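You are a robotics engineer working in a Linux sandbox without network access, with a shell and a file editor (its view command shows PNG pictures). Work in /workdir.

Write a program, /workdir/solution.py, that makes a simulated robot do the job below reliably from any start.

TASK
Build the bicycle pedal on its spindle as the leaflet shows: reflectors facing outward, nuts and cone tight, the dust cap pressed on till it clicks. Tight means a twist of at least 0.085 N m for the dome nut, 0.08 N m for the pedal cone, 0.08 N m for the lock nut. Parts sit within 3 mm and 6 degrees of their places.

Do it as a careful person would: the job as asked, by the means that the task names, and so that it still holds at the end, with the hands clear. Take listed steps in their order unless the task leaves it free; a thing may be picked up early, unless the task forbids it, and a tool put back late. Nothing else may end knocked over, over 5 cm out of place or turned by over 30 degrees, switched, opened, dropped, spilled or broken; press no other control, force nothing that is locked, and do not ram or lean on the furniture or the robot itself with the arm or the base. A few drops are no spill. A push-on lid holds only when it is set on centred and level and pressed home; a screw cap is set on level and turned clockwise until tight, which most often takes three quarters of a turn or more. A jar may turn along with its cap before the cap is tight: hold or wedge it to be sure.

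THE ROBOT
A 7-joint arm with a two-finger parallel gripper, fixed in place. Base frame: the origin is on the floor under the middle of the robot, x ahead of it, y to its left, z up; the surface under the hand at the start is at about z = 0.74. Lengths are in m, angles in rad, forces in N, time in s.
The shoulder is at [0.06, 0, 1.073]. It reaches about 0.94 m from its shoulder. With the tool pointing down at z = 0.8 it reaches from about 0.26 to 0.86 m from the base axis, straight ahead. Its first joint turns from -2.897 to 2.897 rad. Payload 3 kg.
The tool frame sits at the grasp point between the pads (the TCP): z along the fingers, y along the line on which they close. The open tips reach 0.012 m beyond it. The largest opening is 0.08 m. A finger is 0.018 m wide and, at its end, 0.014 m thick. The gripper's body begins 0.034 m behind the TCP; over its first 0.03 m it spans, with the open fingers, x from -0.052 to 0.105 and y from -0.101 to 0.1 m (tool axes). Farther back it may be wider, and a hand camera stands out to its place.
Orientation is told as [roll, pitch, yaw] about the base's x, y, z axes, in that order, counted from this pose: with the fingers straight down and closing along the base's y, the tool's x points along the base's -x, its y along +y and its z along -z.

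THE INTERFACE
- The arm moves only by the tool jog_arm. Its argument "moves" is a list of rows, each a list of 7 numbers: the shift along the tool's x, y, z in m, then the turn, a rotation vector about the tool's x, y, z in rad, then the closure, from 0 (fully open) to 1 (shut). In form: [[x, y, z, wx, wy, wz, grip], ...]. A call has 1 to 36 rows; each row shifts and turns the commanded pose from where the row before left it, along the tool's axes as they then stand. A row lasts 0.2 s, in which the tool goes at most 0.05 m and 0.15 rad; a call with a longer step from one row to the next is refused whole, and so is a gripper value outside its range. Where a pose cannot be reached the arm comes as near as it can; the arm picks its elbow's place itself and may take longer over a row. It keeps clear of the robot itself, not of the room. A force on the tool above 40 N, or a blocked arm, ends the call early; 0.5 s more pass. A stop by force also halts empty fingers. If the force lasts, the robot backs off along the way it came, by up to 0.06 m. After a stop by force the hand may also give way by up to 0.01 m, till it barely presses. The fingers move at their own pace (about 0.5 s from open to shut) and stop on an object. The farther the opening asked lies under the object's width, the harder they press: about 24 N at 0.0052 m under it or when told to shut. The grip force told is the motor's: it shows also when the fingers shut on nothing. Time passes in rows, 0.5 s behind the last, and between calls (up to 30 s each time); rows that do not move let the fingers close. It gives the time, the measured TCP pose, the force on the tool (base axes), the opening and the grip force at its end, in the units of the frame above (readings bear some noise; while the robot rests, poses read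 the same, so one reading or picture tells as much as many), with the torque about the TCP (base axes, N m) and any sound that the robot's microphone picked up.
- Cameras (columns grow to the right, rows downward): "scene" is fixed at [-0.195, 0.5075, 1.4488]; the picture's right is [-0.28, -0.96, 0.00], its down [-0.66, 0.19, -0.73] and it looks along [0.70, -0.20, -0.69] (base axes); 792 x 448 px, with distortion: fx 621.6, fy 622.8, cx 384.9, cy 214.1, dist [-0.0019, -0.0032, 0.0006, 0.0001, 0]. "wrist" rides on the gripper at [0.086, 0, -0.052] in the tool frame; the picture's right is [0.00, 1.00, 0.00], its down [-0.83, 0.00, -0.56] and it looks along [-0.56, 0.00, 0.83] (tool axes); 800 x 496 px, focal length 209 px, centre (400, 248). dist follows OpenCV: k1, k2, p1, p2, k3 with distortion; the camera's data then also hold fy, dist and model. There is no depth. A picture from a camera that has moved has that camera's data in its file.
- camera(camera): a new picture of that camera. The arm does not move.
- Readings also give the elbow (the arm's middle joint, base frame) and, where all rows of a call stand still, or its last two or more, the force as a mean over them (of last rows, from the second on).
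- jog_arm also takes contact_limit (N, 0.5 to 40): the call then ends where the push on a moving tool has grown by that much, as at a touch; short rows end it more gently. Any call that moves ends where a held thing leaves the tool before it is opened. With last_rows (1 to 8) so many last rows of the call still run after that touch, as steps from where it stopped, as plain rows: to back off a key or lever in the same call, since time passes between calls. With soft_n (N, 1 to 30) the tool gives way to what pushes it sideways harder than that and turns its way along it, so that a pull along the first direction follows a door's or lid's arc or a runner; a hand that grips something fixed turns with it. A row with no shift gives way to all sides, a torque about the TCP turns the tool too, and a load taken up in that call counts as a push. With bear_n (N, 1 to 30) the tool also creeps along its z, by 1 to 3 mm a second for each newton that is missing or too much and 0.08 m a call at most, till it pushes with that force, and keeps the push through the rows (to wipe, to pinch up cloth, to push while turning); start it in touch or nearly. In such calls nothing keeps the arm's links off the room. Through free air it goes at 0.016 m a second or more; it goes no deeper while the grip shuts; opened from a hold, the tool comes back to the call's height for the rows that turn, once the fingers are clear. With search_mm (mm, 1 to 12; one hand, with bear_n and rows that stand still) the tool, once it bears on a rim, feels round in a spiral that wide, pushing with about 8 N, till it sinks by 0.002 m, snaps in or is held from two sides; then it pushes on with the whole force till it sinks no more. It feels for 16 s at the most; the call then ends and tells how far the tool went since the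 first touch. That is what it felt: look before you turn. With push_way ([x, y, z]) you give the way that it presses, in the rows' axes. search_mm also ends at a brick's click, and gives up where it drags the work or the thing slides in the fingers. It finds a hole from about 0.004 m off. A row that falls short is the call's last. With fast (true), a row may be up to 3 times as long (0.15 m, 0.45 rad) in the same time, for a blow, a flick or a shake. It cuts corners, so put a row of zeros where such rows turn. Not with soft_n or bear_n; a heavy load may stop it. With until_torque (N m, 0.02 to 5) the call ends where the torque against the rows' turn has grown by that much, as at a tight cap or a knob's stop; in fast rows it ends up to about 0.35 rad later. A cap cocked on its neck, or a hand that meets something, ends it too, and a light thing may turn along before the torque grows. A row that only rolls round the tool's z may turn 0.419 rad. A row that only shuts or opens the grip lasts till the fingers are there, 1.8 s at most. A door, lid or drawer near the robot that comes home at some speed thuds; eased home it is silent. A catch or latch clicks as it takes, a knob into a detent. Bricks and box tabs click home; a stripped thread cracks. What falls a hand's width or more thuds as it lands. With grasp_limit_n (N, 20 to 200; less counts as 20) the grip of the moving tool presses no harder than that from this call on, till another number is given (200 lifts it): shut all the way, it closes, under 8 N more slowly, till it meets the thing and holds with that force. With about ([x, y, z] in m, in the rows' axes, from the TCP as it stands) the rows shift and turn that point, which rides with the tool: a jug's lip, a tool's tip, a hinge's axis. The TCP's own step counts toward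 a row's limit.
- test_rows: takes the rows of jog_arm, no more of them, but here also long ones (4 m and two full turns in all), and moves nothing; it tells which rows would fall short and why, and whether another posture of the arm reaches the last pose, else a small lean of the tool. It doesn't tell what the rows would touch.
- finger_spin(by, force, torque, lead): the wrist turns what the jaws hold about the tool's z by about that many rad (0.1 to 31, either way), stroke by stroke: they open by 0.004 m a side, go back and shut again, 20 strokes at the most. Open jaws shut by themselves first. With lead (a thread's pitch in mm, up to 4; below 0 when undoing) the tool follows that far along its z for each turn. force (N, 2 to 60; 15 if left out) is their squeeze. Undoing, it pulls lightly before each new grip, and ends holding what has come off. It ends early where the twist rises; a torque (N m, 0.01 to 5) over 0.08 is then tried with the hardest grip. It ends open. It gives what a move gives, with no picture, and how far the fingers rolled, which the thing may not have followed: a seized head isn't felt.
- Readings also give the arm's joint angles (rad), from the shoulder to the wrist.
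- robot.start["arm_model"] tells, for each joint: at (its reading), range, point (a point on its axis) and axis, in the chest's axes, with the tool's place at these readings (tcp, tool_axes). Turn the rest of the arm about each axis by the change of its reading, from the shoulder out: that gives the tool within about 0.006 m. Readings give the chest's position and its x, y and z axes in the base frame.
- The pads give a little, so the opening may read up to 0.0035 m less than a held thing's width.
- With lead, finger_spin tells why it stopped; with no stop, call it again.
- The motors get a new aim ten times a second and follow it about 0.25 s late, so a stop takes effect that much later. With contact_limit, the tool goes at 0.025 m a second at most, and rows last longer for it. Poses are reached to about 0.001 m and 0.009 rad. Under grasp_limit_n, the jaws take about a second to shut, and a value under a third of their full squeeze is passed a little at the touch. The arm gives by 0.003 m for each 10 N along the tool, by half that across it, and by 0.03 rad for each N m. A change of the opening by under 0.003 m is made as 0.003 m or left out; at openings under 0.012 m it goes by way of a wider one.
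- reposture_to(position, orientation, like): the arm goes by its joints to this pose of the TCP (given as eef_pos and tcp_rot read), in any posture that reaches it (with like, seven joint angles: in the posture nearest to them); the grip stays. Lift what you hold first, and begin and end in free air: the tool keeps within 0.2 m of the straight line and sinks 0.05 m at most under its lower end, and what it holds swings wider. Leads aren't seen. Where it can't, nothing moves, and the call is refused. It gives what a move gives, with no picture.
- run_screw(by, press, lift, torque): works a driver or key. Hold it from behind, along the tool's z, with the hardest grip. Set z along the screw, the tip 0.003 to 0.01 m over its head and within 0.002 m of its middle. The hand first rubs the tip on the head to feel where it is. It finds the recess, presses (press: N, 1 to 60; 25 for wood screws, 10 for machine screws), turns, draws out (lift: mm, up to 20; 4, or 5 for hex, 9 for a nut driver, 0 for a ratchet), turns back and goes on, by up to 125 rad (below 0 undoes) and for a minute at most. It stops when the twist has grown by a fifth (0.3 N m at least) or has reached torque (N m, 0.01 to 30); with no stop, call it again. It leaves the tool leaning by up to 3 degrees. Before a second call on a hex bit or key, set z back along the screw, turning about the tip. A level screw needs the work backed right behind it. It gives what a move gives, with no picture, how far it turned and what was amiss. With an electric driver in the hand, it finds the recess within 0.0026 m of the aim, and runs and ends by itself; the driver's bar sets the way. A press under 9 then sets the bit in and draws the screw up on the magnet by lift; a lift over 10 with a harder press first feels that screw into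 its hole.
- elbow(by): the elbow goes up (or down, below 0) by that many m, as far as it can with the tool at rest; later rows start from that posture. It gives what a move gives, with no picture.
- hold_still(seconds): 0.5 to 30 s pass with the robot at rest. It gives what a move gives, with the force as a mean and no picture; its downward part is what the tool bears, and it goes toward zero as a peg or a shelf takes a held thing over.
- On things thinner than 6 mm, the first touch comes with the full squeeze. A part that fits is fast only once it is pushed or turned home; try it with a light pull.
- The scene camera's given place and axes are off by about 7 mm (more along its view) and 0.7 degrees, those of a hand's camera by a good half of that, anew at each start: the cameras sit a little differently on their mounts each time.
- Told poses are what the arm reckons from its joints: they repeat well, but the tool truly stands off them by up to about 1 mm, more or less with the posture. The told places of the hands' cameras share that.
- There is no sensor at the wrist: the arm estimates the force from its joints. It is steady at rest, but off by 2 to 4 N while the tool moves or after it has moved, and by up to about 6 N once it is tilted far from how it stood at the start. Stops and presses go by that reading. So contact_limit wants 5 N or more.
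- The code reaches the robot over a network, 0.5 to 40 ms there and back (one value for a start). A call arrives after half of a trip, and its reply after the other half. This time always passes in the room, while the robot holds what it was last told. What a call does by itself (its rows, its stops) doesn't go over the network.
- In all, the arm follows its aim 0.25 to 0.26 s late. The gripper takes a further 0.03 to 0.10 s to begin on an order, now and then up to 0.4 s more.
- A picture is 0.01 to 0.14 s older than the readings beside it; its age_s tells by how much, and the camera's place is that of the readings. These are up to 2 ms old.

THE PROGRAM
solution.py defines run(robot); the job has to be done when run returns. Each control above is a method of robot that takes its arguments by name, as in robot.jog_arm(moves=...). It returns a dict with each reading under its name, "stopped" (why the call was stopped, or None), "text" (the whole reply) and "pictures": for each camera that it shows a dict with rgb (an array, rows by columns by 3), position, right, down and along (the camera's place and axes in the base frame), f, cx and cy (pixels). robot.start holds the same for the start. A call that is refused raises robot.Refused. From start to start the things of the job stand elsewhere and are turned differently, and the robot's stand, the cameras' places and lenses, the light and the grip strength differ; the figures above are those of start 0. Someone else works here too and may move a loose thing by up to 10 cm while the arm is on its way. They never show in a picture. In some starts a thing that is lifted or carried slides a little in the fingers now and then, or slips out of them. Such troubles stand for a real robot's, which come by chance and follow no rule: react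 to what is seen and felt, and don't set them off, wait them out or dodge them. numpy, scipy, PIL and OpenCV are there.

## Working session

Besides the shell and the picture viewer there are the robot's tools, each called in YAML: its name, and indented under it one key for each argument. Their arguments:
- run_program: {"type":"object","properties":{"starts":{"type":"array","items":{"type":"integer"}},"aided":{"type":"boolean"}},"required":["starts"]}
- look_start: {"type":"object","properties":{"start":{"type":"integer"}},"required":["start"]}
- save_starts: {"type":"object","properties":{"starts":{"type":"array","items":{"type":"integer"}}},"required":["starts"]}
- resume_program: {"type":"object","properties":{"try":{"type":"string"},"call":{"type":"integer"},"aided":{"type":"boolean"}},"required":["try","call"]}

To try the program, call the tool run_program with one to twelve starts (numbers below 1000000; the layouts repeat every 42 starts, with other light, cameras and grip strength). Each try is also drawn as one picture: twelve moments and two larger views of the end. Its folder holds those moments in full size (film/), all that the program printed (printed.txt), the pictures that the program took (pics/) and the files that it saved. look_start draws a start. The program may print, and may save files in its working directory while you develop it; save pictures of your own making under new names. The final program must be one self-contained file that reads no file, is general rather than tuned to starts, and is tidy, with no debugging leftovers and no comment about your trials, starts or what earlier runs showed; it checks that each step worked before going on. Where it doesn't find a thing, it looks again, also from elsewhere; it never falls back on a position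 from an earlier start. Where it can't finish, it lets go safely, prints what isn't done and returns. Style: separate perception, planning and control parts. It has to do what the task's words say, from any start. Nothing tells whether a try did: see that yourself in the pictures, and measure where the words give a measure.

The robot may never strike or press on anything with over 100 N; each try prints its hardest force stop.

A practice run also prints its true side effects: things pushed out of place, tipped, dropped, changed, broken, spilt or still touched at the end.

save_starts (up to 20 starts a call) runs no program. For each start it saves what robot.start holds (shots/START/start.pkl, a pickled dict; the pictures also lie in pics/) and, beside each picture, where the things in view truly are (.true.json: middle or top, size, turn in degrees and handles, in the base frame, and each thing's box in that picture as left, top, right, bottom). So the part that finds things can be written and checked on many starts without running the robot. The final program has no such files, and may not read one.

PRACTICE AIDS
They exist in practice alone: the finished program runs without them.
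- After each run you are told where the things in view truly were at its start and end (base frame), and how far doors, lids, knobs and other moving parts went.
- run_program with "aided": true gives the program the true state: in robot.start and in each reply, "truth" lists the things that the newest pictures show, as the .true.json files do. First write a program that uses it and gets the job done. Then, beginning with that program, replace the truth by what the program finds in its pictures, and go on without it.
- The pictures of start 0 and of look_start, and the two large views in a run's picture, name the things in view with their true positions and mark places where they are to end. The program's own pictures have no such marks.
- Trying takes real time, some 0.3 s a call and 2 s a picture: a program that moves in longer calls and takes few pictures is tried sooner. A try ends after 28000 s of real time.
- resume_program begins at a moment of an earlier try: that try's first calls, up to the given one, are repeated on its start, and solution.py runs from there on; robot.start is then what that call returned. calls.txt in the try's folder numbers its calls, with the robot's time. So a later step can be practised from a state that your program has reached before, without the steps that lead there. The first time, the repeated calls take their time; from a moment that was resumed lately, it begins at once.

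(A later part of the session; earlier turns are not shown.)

```bash
cd /workdir; wc -l src/*; cat src/f_workshop.py
```

```text
   353 src/a_geometry.py
    98 src/a_kit.py
   180 src/b_fitting.py
   486 src/c_search.py
   419 src/d_planning.py
   173 src/e_arm.py
   422 src/f_workshop.py
   361 src/g_job.py
  2492 total


# ======================================================================================
# Finding and fetching parts
# ======================================================================================

class Workshop:
    """Knows where things are, and fetches parts."""

    def __init__(self, arm):
        self.arm = arm
        self.stand = self.tray = self.leaflet = self.table = None
        self.evidence = self.background = None      # the survey's views: whole, and with the kit's parts left out
        self.parts, self.failed_grasps = [], []
        self.held = self.hold = self.taken_with = None

    def fixtures(self):
        things = (STAND, self.stand), (TRAY, self.tray), (LEAFLET, self.leaflet)
        return [(shape, pose) for shape, pose in things if pose is not None]

    def obstacles(self, *but):
        return self.fixtures() + [(part.kind.shape, part.pose) for part in self.parts
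                                  if not part.lost and part not in (self.held, *but)]

    def loose_parts(self, *but):
        return [part for part in self.parts if not (part.fitted or part.lost or part in (self.held, *but))]

    def screens(self, part):
        """The things that may hide a part from the camera."""
        at = self.arm.aim if part is self.held else part.pose
        return [(shape, pose) for shape, pose in self.obstacles(part) if norm((pose - at)[:2, 3]) < 130 + shape.radius]

    def room(self, *but):
        return Room(self.obstacles(*but), self.evidence, self.failed_grasps)

    def load(self):
        return [(self.held.kind.shape, self.hold)] if self.held else []

    def travel(self, goal):
        self.arm.go(*route(self.arm.aim, goal, self.arm.gap, self.obstacles(), self.load()))
        if self.has_dropped():
            raise Dropped
        self.arm.raise_elbow()

    def look_from(self, tool):
        self.travel(tool)
        view = self.arm.look()
        view.hand += [(shape, view.tool @ hold) for shape, hold in self.load()]
        return view

    def look_at(self, place, twists):
        """Close views of a place, one for each twist with which the arm gets there."""
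        arm, views = self.arm, []
        for twist in twists:
            for tool in islice(viewpoints(place, twist, arm.gap, self.obstacles()), 4):
                if arm.can_reach(*route(arm.aim, tool, arm.gap, self.obstacles())):
                    views.append(self.look_from(tool))
                    break
        return views

    def rise(self, height):
        self.arm.go(drawn_in(shift(z=max(0, height - self.arm.aim[2, 3])) @ self.arm.aim, 4), stride=15)

    # ---- Finding ----

    def first_views(self):
        """The pictures at the start, then ones from a sweep high over the tables."""
        pictures = self.arm.robot.start["pictures"]
        yield View(pictures["scene"])
        yield View(pictures["wrist"], self.arm.mount, self.arm.gap)
        first = bearing_of(self.arm.aim[:3, 3])
        for bearing in (*np.arange(first, 1.9, 0.5), *np.arange(1.5, -1.9, -0.5)):
            self.arm.go(lookout(carry(upright(*SHOULDER, bearing), [520, 0, 0])))
            yield self.arm.look()

    def find_fixtures(self):
        """Finds the tray, the stand and the leaflet; returns the views from above that showed them."""
        self.rise(LOOKOUT_Z)
        for view in self.first_views():
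            work = find_work(Evidence([view]), SHOULDER, 900)
            if work:
                tray, stand = work
                near = np.sign(wrap(bearing_of(self.arm.aim[:3, 3]) - bearing_of(stand[:3, 3]))) or 1
                views = [self.look_from(lookout(stand[:3, 3], 130 * side)) for side in (near, -near)]
                evidence = Evidence(views)
                work = find_work(evidence, tray[:3, 3], 150)
                if work:
                    self.tray, self.stand = work
                    self.leaflet = find_leaflet(evidence, self.stand)
                    return views
        raise Unfinished("the stand and the tray of the pedal's kit were not found")

    def beside_stand(self, side):
        place = self.stand[:3, 3] + carry(turn(z=yaw_of(self.leaflet)), [270 * side, -20, 190])
        return within_reach(place, bearing_of(place))

    def survey(self):
        """Looks at the stand from all round, which also shows how the hand camera sits, and finds the parts."""
        far = self.find_fixtures()
        side = np.sign(wrap(bearing_of(self.arm.aim[:3, 3]) - bearing_of(self.stand[:3, 3]))) or 1
        far.append(self.look_from(self.beside_stand(side)))
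        place = self.stand[:3, 3] + [0, 0, 170]
        near = [self.look_from(drawn_in(tool_pose(place, bearing_of(place) + twist) @ shift(x=-15)))
                for twist in np.radians([-100, -45, 10, 65, 120, 180])]
        far.append(self.look_from(self.beside_stand(-side)))
        self.stand, self.arm.mount, score = calibrate(refined(Evidence(near), STAND_PATTERN, self.stand), near, far)
        note('stand', ps(self.stand), 'cal %.2f' % score, (inv(CAMERA_MOUNT) @ self.arm.mount)[:3, 3].round(1))  #D
        if score < 0.5:
            raise Setback("the pictures of the stand do not agree")
        self.evidence = Evidence(near + far)
        self.leaflet = refined(self.evidence, LEAFLET_PATTERN, self.leaflet)
        self.tray = fit_pose(TRAY, refined(self.evidence, TRAY_PATTERN, self.tray), near + far, ON_TABLE, COARSE)
        note('tray', ps(self.tray), 'leaflet', ps(self.leaflet))  #D
        self.parts = [Part(kind, self.tray @ place, place, stowed=True) for kind, place in TRAY_PLACES]
        self.parts += [Part(kind, self.stand, lost=True) for kind in LOOSE_KINDS]
        self.table = table_top(self.evidence, self.stand[:3, 3])
        for _ in range(2):      # the parts that are found first may hide others in some of the views
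            find_parts(near + far, self.parts, self.stand[:3, 3], self.table, self.obstacles())
        self.background = Evidence(near + far, self.obstacles()[3:])

    def follow_tray(self, views):
        """Follows the tray if it has been moved, with the parts that are still in it."""
        before, self.tray = self.tray, follow_tray(self.tray, views)
        for part in self.parts:
            if part.stowed and (part.lost or self.tray is not before):
< truncated lines 183-190 >
...[:2, 3] - place[:2]) < 130]
        for part in near:
            pose, score = settle(part.kind, [part.pose], views, self.screens(part))
            note(' neighbour', part.kind.name, 'moved %.1f %.2f' % (norm((pose - part.pose)[:3, 3]), score))  #D
            part.pose, part.lost = pose if score > SEEN else part.pose, 0 < score <= SEEN
        return [part for part in near if part.lost]

    def leads(self, part, views, centre, radius):
        """Places where the colour of a lost part shows anew, and the evidence for them."""
        steel = part.kind.colour == "steel"     # which does not show against the end plate
        evidence = Evidence(views, [thing for thing in self.obstacles()[2:] if steel or not is_ground(*thing)])
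        ground = self.room().ground(grid(centre, radius, 3))
        return fresh_patches(evidence, self.background, part.kind, ground, self.table), evidence

    def sighting(self, part, views, place):
        """The pose that a lost part most likely has, near a place or back in the tray, and the merit of that."""
        seeds, evidence = self.leads(part, views, place, 130)
        options = list(stray_sightings(evidence, self.background, part.kind, seeds[:8], self.table, self.obstacles()))
        if part.place is not None:
            options.append(stowed_sighting(part, self.tray, views, self.obstacles()))
        return best_of(options)

    def tours(self):
        """Ever more views for the search: none, two from high up, then those of two rounds lower down."""
        around = carry(upright(*self.stand[:3, 3], yaw_of(self.leaflet)),
                       [[0, -170, 0], [-220, -170, 0], [-220, 40, 0], [220, 40, 0], [220, -170, 0]])
        yield []
        yield [self.look_from(lookout(self.stand[:3, 3], 130 * side)) for side in SIDES]
        for places, twist in ((around, 0.3), (around[::-1], 2.4)):
            yield [view for place in places for view in self.look_at(place, [twist])]

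    def locate(self, part):
        """Searches for a lost part: where it was last known, then ever farther afield. Returns whether it is found."""
        views, visited, knocked, best = [], [], [], (None, 0.0)
        for tour in self.tours():
            views += tour
            places = list(self.leads(part, views, self.stand[:3, 3], 480)[0][:4]) if tour else [part.pose[:3, 3]]
            while places and best[1] < CERTAIN:
                place = on_table(places.pop(0))
                if any(norm(place - other) < 60 for other in visited):
                    continue
                visited.append(place)
                views += self.look_at(place, (0, 1.6, pi)) or [self.look_from(lookout(place))]
                self.follow_tray(views[-3:])
                if not part.lost:
                    return True
                knocked += [(other, views[-3:]) for other in self.check_neighbours(views[-3:], place)]
                pose, merit = self.sighting(part, views[-3:], place)
                note(' SIGHTING', part.kind.name, place.round(), pose is not None and ps(pose), '%.2f' % merit)  #D
                middle = on_table(carry(pose, part.kind.shape.middle)) if merit > LIKELY else place
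                if all(norm(middle - other) >= 60 for other in visited):
                    places.insert(0, middle)
                else:
                    best = best_of([best, (pose, merit)])
            if best[1] > (CONVINCING if tour else CERTAIN):
                break
        else:
            find_parts(views, [part], self.stand[:3, 3], self.table, self.obstacles())
        self.accept(part, *best)
        for other, near in knocked:
            self.accept(other, *self.sighting(other, near, other.pose[:3, 3]))
        return not part.lost

    def accept(self, part, pose, merit):
        if part.lost and merit > LIKELY:
            part.pose, part.lost = pose, False
            part.stowed = part.place is not None and norm((pose - self.tray @ part.place)[:3, 3]) < 3
            note(' accept', part.kind.name, ps(pose), '%.2f' % merit)  #D

    def confirm(self, part, views):
        """Checks that a part is where it was thought to be, and takes its pose anew."""
        guesses = [part.pose] if part.stowed else lookalikes(part.kind, part.pose)
        pose, score = settle(part.kind, guesses, views, self.screens(part))
        note(' confirm', part.kind.name, ps(pose), 'moved %.1f' % norm((pose - part.pose)[:3, 3]), '%.2f' % score)  #D
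        if score < SEEN:
            part.lost = True
            raise Setback(f"the {part.kind.name} is not where it was")
        part.pose = pose

    # ---- Fetching ----

    def pick(self, part, plan):
        """Takes a part with the grasp that plan() gives, planning anew if the part turns out to rest otherwise."""
        def as_expected(distance, angle):
            change = inv(expected) @ part.pose
            return norm(change[:3, 3]) < distance and norm(rotvec(change)) < angle

        arm, views = self.arm, []
        for distance in (1.5, 3, 5, 5):
            grasp, expected = plan(), part.pose
            if (not views or norm(rotvec(inv(arm.aim) @ grasp.tool)) > 0.3 or norm((arm.aim - grasp.tool)[:2, 3]) > 25
                    or abs(arm.gap - grasp.gap) > 3):
                self.rise(TABLE_Z + 110)
                arm.jaws(grasp.gap)
                views.append(self.look_from(drawn_in(shift(z=max(45, TABLE_Z + 110 - grasp.tool[2, 3])) @ grasp.tool)))
                self.confirm(part, views)
            if as_expected(distance, distance / 30):
                arm.go(drawn_in(shift(z=26) @ part.pose @ inv(expected) @ grasp.tool, 4))
                views.append(arm.look())
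                self.confirm(part, views)
                if as_expected(distance + 3, 0.2):
                    tool = part.pose @ inv(expected) @ grasp.tool
                    return self.grip(part, replace(grasp, tool=shift(z=max(0, (grasp.tool - tool)[2, 3])) @ tool))
        raise Setback(f"the pictures of the {part.kind.name} do not agree")

    def grip(self, part, grasp):
        """Lowers the open hand from over a part, closes it, looks how it holds the part, and lifts that."""
        arm, kind = self.arm, part.kind
        self.failed_grasps.append(grasp.tool)
        arm.reach_down(grasp.tool)
        arm.jaws(0)
        if not max(0.7 * min(kind.width, grasp.width) - 1, 1) < arm.gap < grasp.width + 3:
            part.lost = True
            raise Setback(f"the jaws closed to {arm.gap:.1f} mm on the {kind.name}")
        self.failed_grasps.pop()
        view = arm.look()
        tag(kind.name + ' gripped')  #D
        self.hold = hold_at_rest(kind, part.pose, view, self.screens(part))
        self.held, self.taken_with, part.stowed = part, Grasp(view.tool, arm.gap), False
        note(' took', kind.name, 'gap %.1f' % arm.gap, 'lean %.0f twist %.0f' % (np.degrees(lean_of(arm.aim[2, :3])), np.degrees(twist_of(arm.aim))), 'hold', ps(POINTING_DOWN @ self.hold))  #D
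        for tool in way_out(arm.aim, arm.gap, self.obstacles(), self.load()):
            note(' WAY OUT', (tool - arm.aim)[:3, 3].round())  #D
            arm.move(tool, stride=4, contact_limit=9)
        self.rise(arm.aim[2, 3] + 25)

    def has_dropped(self):
        return self.held and self.arm.gap < 0.4 * self.taken_with.width

    def check_hold(self):
        """Looks at how the part hangs in the fingers."""
        if self.has_dropped():
            raise Dropped
        self.hold = hold_in_flight(self.held.kind, self.hold, self.arm.look(), self.screens(self.held))

    def release(self, opening=10):
        part, self.held = self.held, None
        part.pose = self.arm.measured @ self.hold
        self.arm.jaws(self.arm.gap + opening)

    def landing(self, part, hold, width, spots, *via):
        """The best pose in which the arm can set a part down, coming by way of some others; or None."""
        room, start = self.room(part), (self.arm.aim, *via)[-1]
        for _, tool in islice(landings(part, hold, width, spots, room), 12):
            way = route(start, drawn_in(shift(z=15) @ tool, 4), width, room.obstacles, [(part.kind.shape, hold)])
            if self.arm.can_reach(*via, *way, tool):
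                return tool
        return None

    def put_down(self):
        """Leaves the held part on the table, upright or one step nearer to that; failing this, where it was taken."""
        arm, part = self.arm, self.held
        tool = self.landing(part, self.hold, arm.gap, self.room().free_spots(part.pose[:3, 3]))
        tool = self.taken_with.tool if tool is None else tool
        self.travel(drawn_in(shift(z=15) @ tool, 4))
        for _ in range(2):
            arm.move(shift(z=-0.5) @ tool, stride=1.5, contact_limit=6)
        self.release()
        self.rise(TABLE_Z + 120)
        note(' put down', part.kind.name, ps(part.pose), 'lean %.0f' % np.degrees(lean_of(arm.aim[2, :3])))  #D
        if tool is self.taken_with.tool:
            return
        if tilt_of(part.pose) < part.kind.steadiness + 0.1:
            part.pose = upright(*on_table(part.pose[:3, 3]), yaw_of(part.pose))
            part.lost = part.kind is REFLECTOR_KIND     # it topples easily, which a single view does not show
        else:
            flat = laid_flat(part.kind, part.pose, ())
            part.pose, part.lost = flat, norm(rotvec(inv(flat) @ part.pose)) > 0.4

    def bring_closer(self, part, other_grasps=rescuing_grasps):
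        """Moves a part to a free spot within easy reach."""
        def plan():
            spots = self.room(part).free_spots(part.pose[:3, 3])
            for grasp in islice(moving_grasps(part, spots, self.room(part), other_grasps), 25):
                way = route(self.arm.aim, drawn_in(shift(z=60) @ grasp.tool), grasp.gap, self.obstacles())
                if self.arm.can_reach(*way, grasp.tool) and self.landing(
                        part, inv(grasp.tool) @ part.pose, grasp.width, spots, *way) is not None:
                    return grasp
            raise NoGrasp(f"there is no way to take the {part.kind.name}")

        self.pick(part, plan)
        self.put_down()

    def make_room(self, part):
        """Moves aside the loose part that is most in the way of taking another."""
        loose = self.loose_parts(part)
        room, things = self.room(part, *loose), [(other.kind.shape, other.pose) for other in loose]
        grasp = next(moving_grasps(part, room.free_spots(part.pose[:3, 3]), room), None)
        gaps = clearances(grasp.tool, grasp.gap, things)[1:] if grasp else ()
        if min(gaps, default=np.inf) > 10:
            raise NoGrasp(f"there is no way to take the {part.kind.name}")
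        note(' MAKE ROOM', loose[gaps.argmin()].kind.name, gaps.min())  #D
        self.bring_closer(loose[gaps.argmin()])

    def rake(self, part):
        """Pushes a part that is beyond the hand's reach along the table, with a tread as the rake."""
        def plan():
            for grasp in fitting_grasps(tread, self.room(tread)):
                if any(raking_strokes(part, inv(grasp.tool) @ tread.pose, self.room(part, tread))):
                    return grasp
            raise NoGrasp(f"the {part.kind.name} is out of reach")

        arm = self.arm
        treads = [other for other in self.loose_parts(part) if other.kind is TREAD_KIND]
        if not treads:
            raise NoGrasp(f"the {part.kind.name} is out of reach")
        tread = min(treads, key=lambda tread: norm(tread.pose[:2, 3]))
        self.pick(tread, plan)
        for start, end in islice(raking_strokes(part, self.hold, self.room(part)), 1):
            note(' RAKE', ps(start), ps(end))  #D
            self.travel(drawn_in(shift(z=30) @ start, 4))
            self.check_hold()
            arm.reach_down(start)
            part.pose, part.lost = shift(*(end - start)[:3, 3]) @ part.pose, True
            arm.move(end, stride=4, contact_limit=9)
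            self.rise(arm.aim[2, 3] + 40)
        self.put_down()

    def make_accessible(self, part):
        """Does something about a part that cannot be taken for fitting as it rests."""
        for remedy in (self.bring_closer, self.make_room, self.rake):
            with suppress(NoGrasp):
                return remedy(part)
        note(' LAST RESORT', part.kind.name)  #D
        return self.bring_closer(part, searched_grasps)

    def fetch(self, part):
        """Ends with the part in the fingers, in a hold that suits its fitting."""
        def plan():
            for grasp in fitting_grasps(part, self.room(part)):
                return grasp
            raise NoGrasp(f"the {part.kind.name} cannot be taken as it rests")

        if self.held:
            self.put_down()
        for _ in range(7):
            if part.lost and not self.locate(part):
                raise Unfinished(f"the {part.kind.name} is nowhere to be seen")
            try:
                return self.pick(part, plan)
            except NoGrasp:
                self.make_accessible(part)
        raise Setback(f"the {part.kind.name} does not come to rest upright")

    def clear_the_way(self):
        """Brings closer those parts that are out of reach, or that the growing pedal would hem in."""
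        def attempt(part):
            if self.held:
                self.put_down()
            room = Room([*self.fixtures(), (WHOLE_PEDAL, self.stand)], self.evidence)
            with suppress(NoGrasp):
                for _ in range(4):
                    if (not part.lost or self.locate(part)) and not any(fitting_grasps(part, room)):
                        self.make_accessible(part)

        for part in self.parts:
            if part.place is None:
                self.persist(lambda: attempt(part))

    # ---- Mending ----

    def persist(self, action, attempts=8):
        """Repeats an action until it goes through, drawing the hand back after each setback."""
        for _ in range(attempts):
            try:
                return action()
            except Setback as setback:
                print(f"Setback: {setback}.")
                note('SETBACK', setback, self.arm.aim[:3, 3].round())  #D
                self.draw_back()
        raise Unfinished("there were too many setbacks")

    def draw_back(self):
        """Lifts the hand clear, and takes note if it has lost what it held."""
        for _ in range(2):
            with suppress(Setback):
                if self.has_dropped():
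                    self.held.pose, self.held.lost, self.held = self.arm.measured @ self.hold, True, None
                if not self.held and self.arm.closure == 1:
                    self.arm.jaws(self.arm.gap + 10)
                return self.rise(max(TABLE_Z + 170, self.arm.aim[2, 3] + 20))

    def withdraw(self):
        """Leaves what the hand holds on the table, and lifts the hand clear of everything."""
        def attempt():
            if self.held:
                self.put_down()
            self.rise(LOOKOUT_Z)

        with suppress(Exception):
            self.persist(attempt, 3)
```

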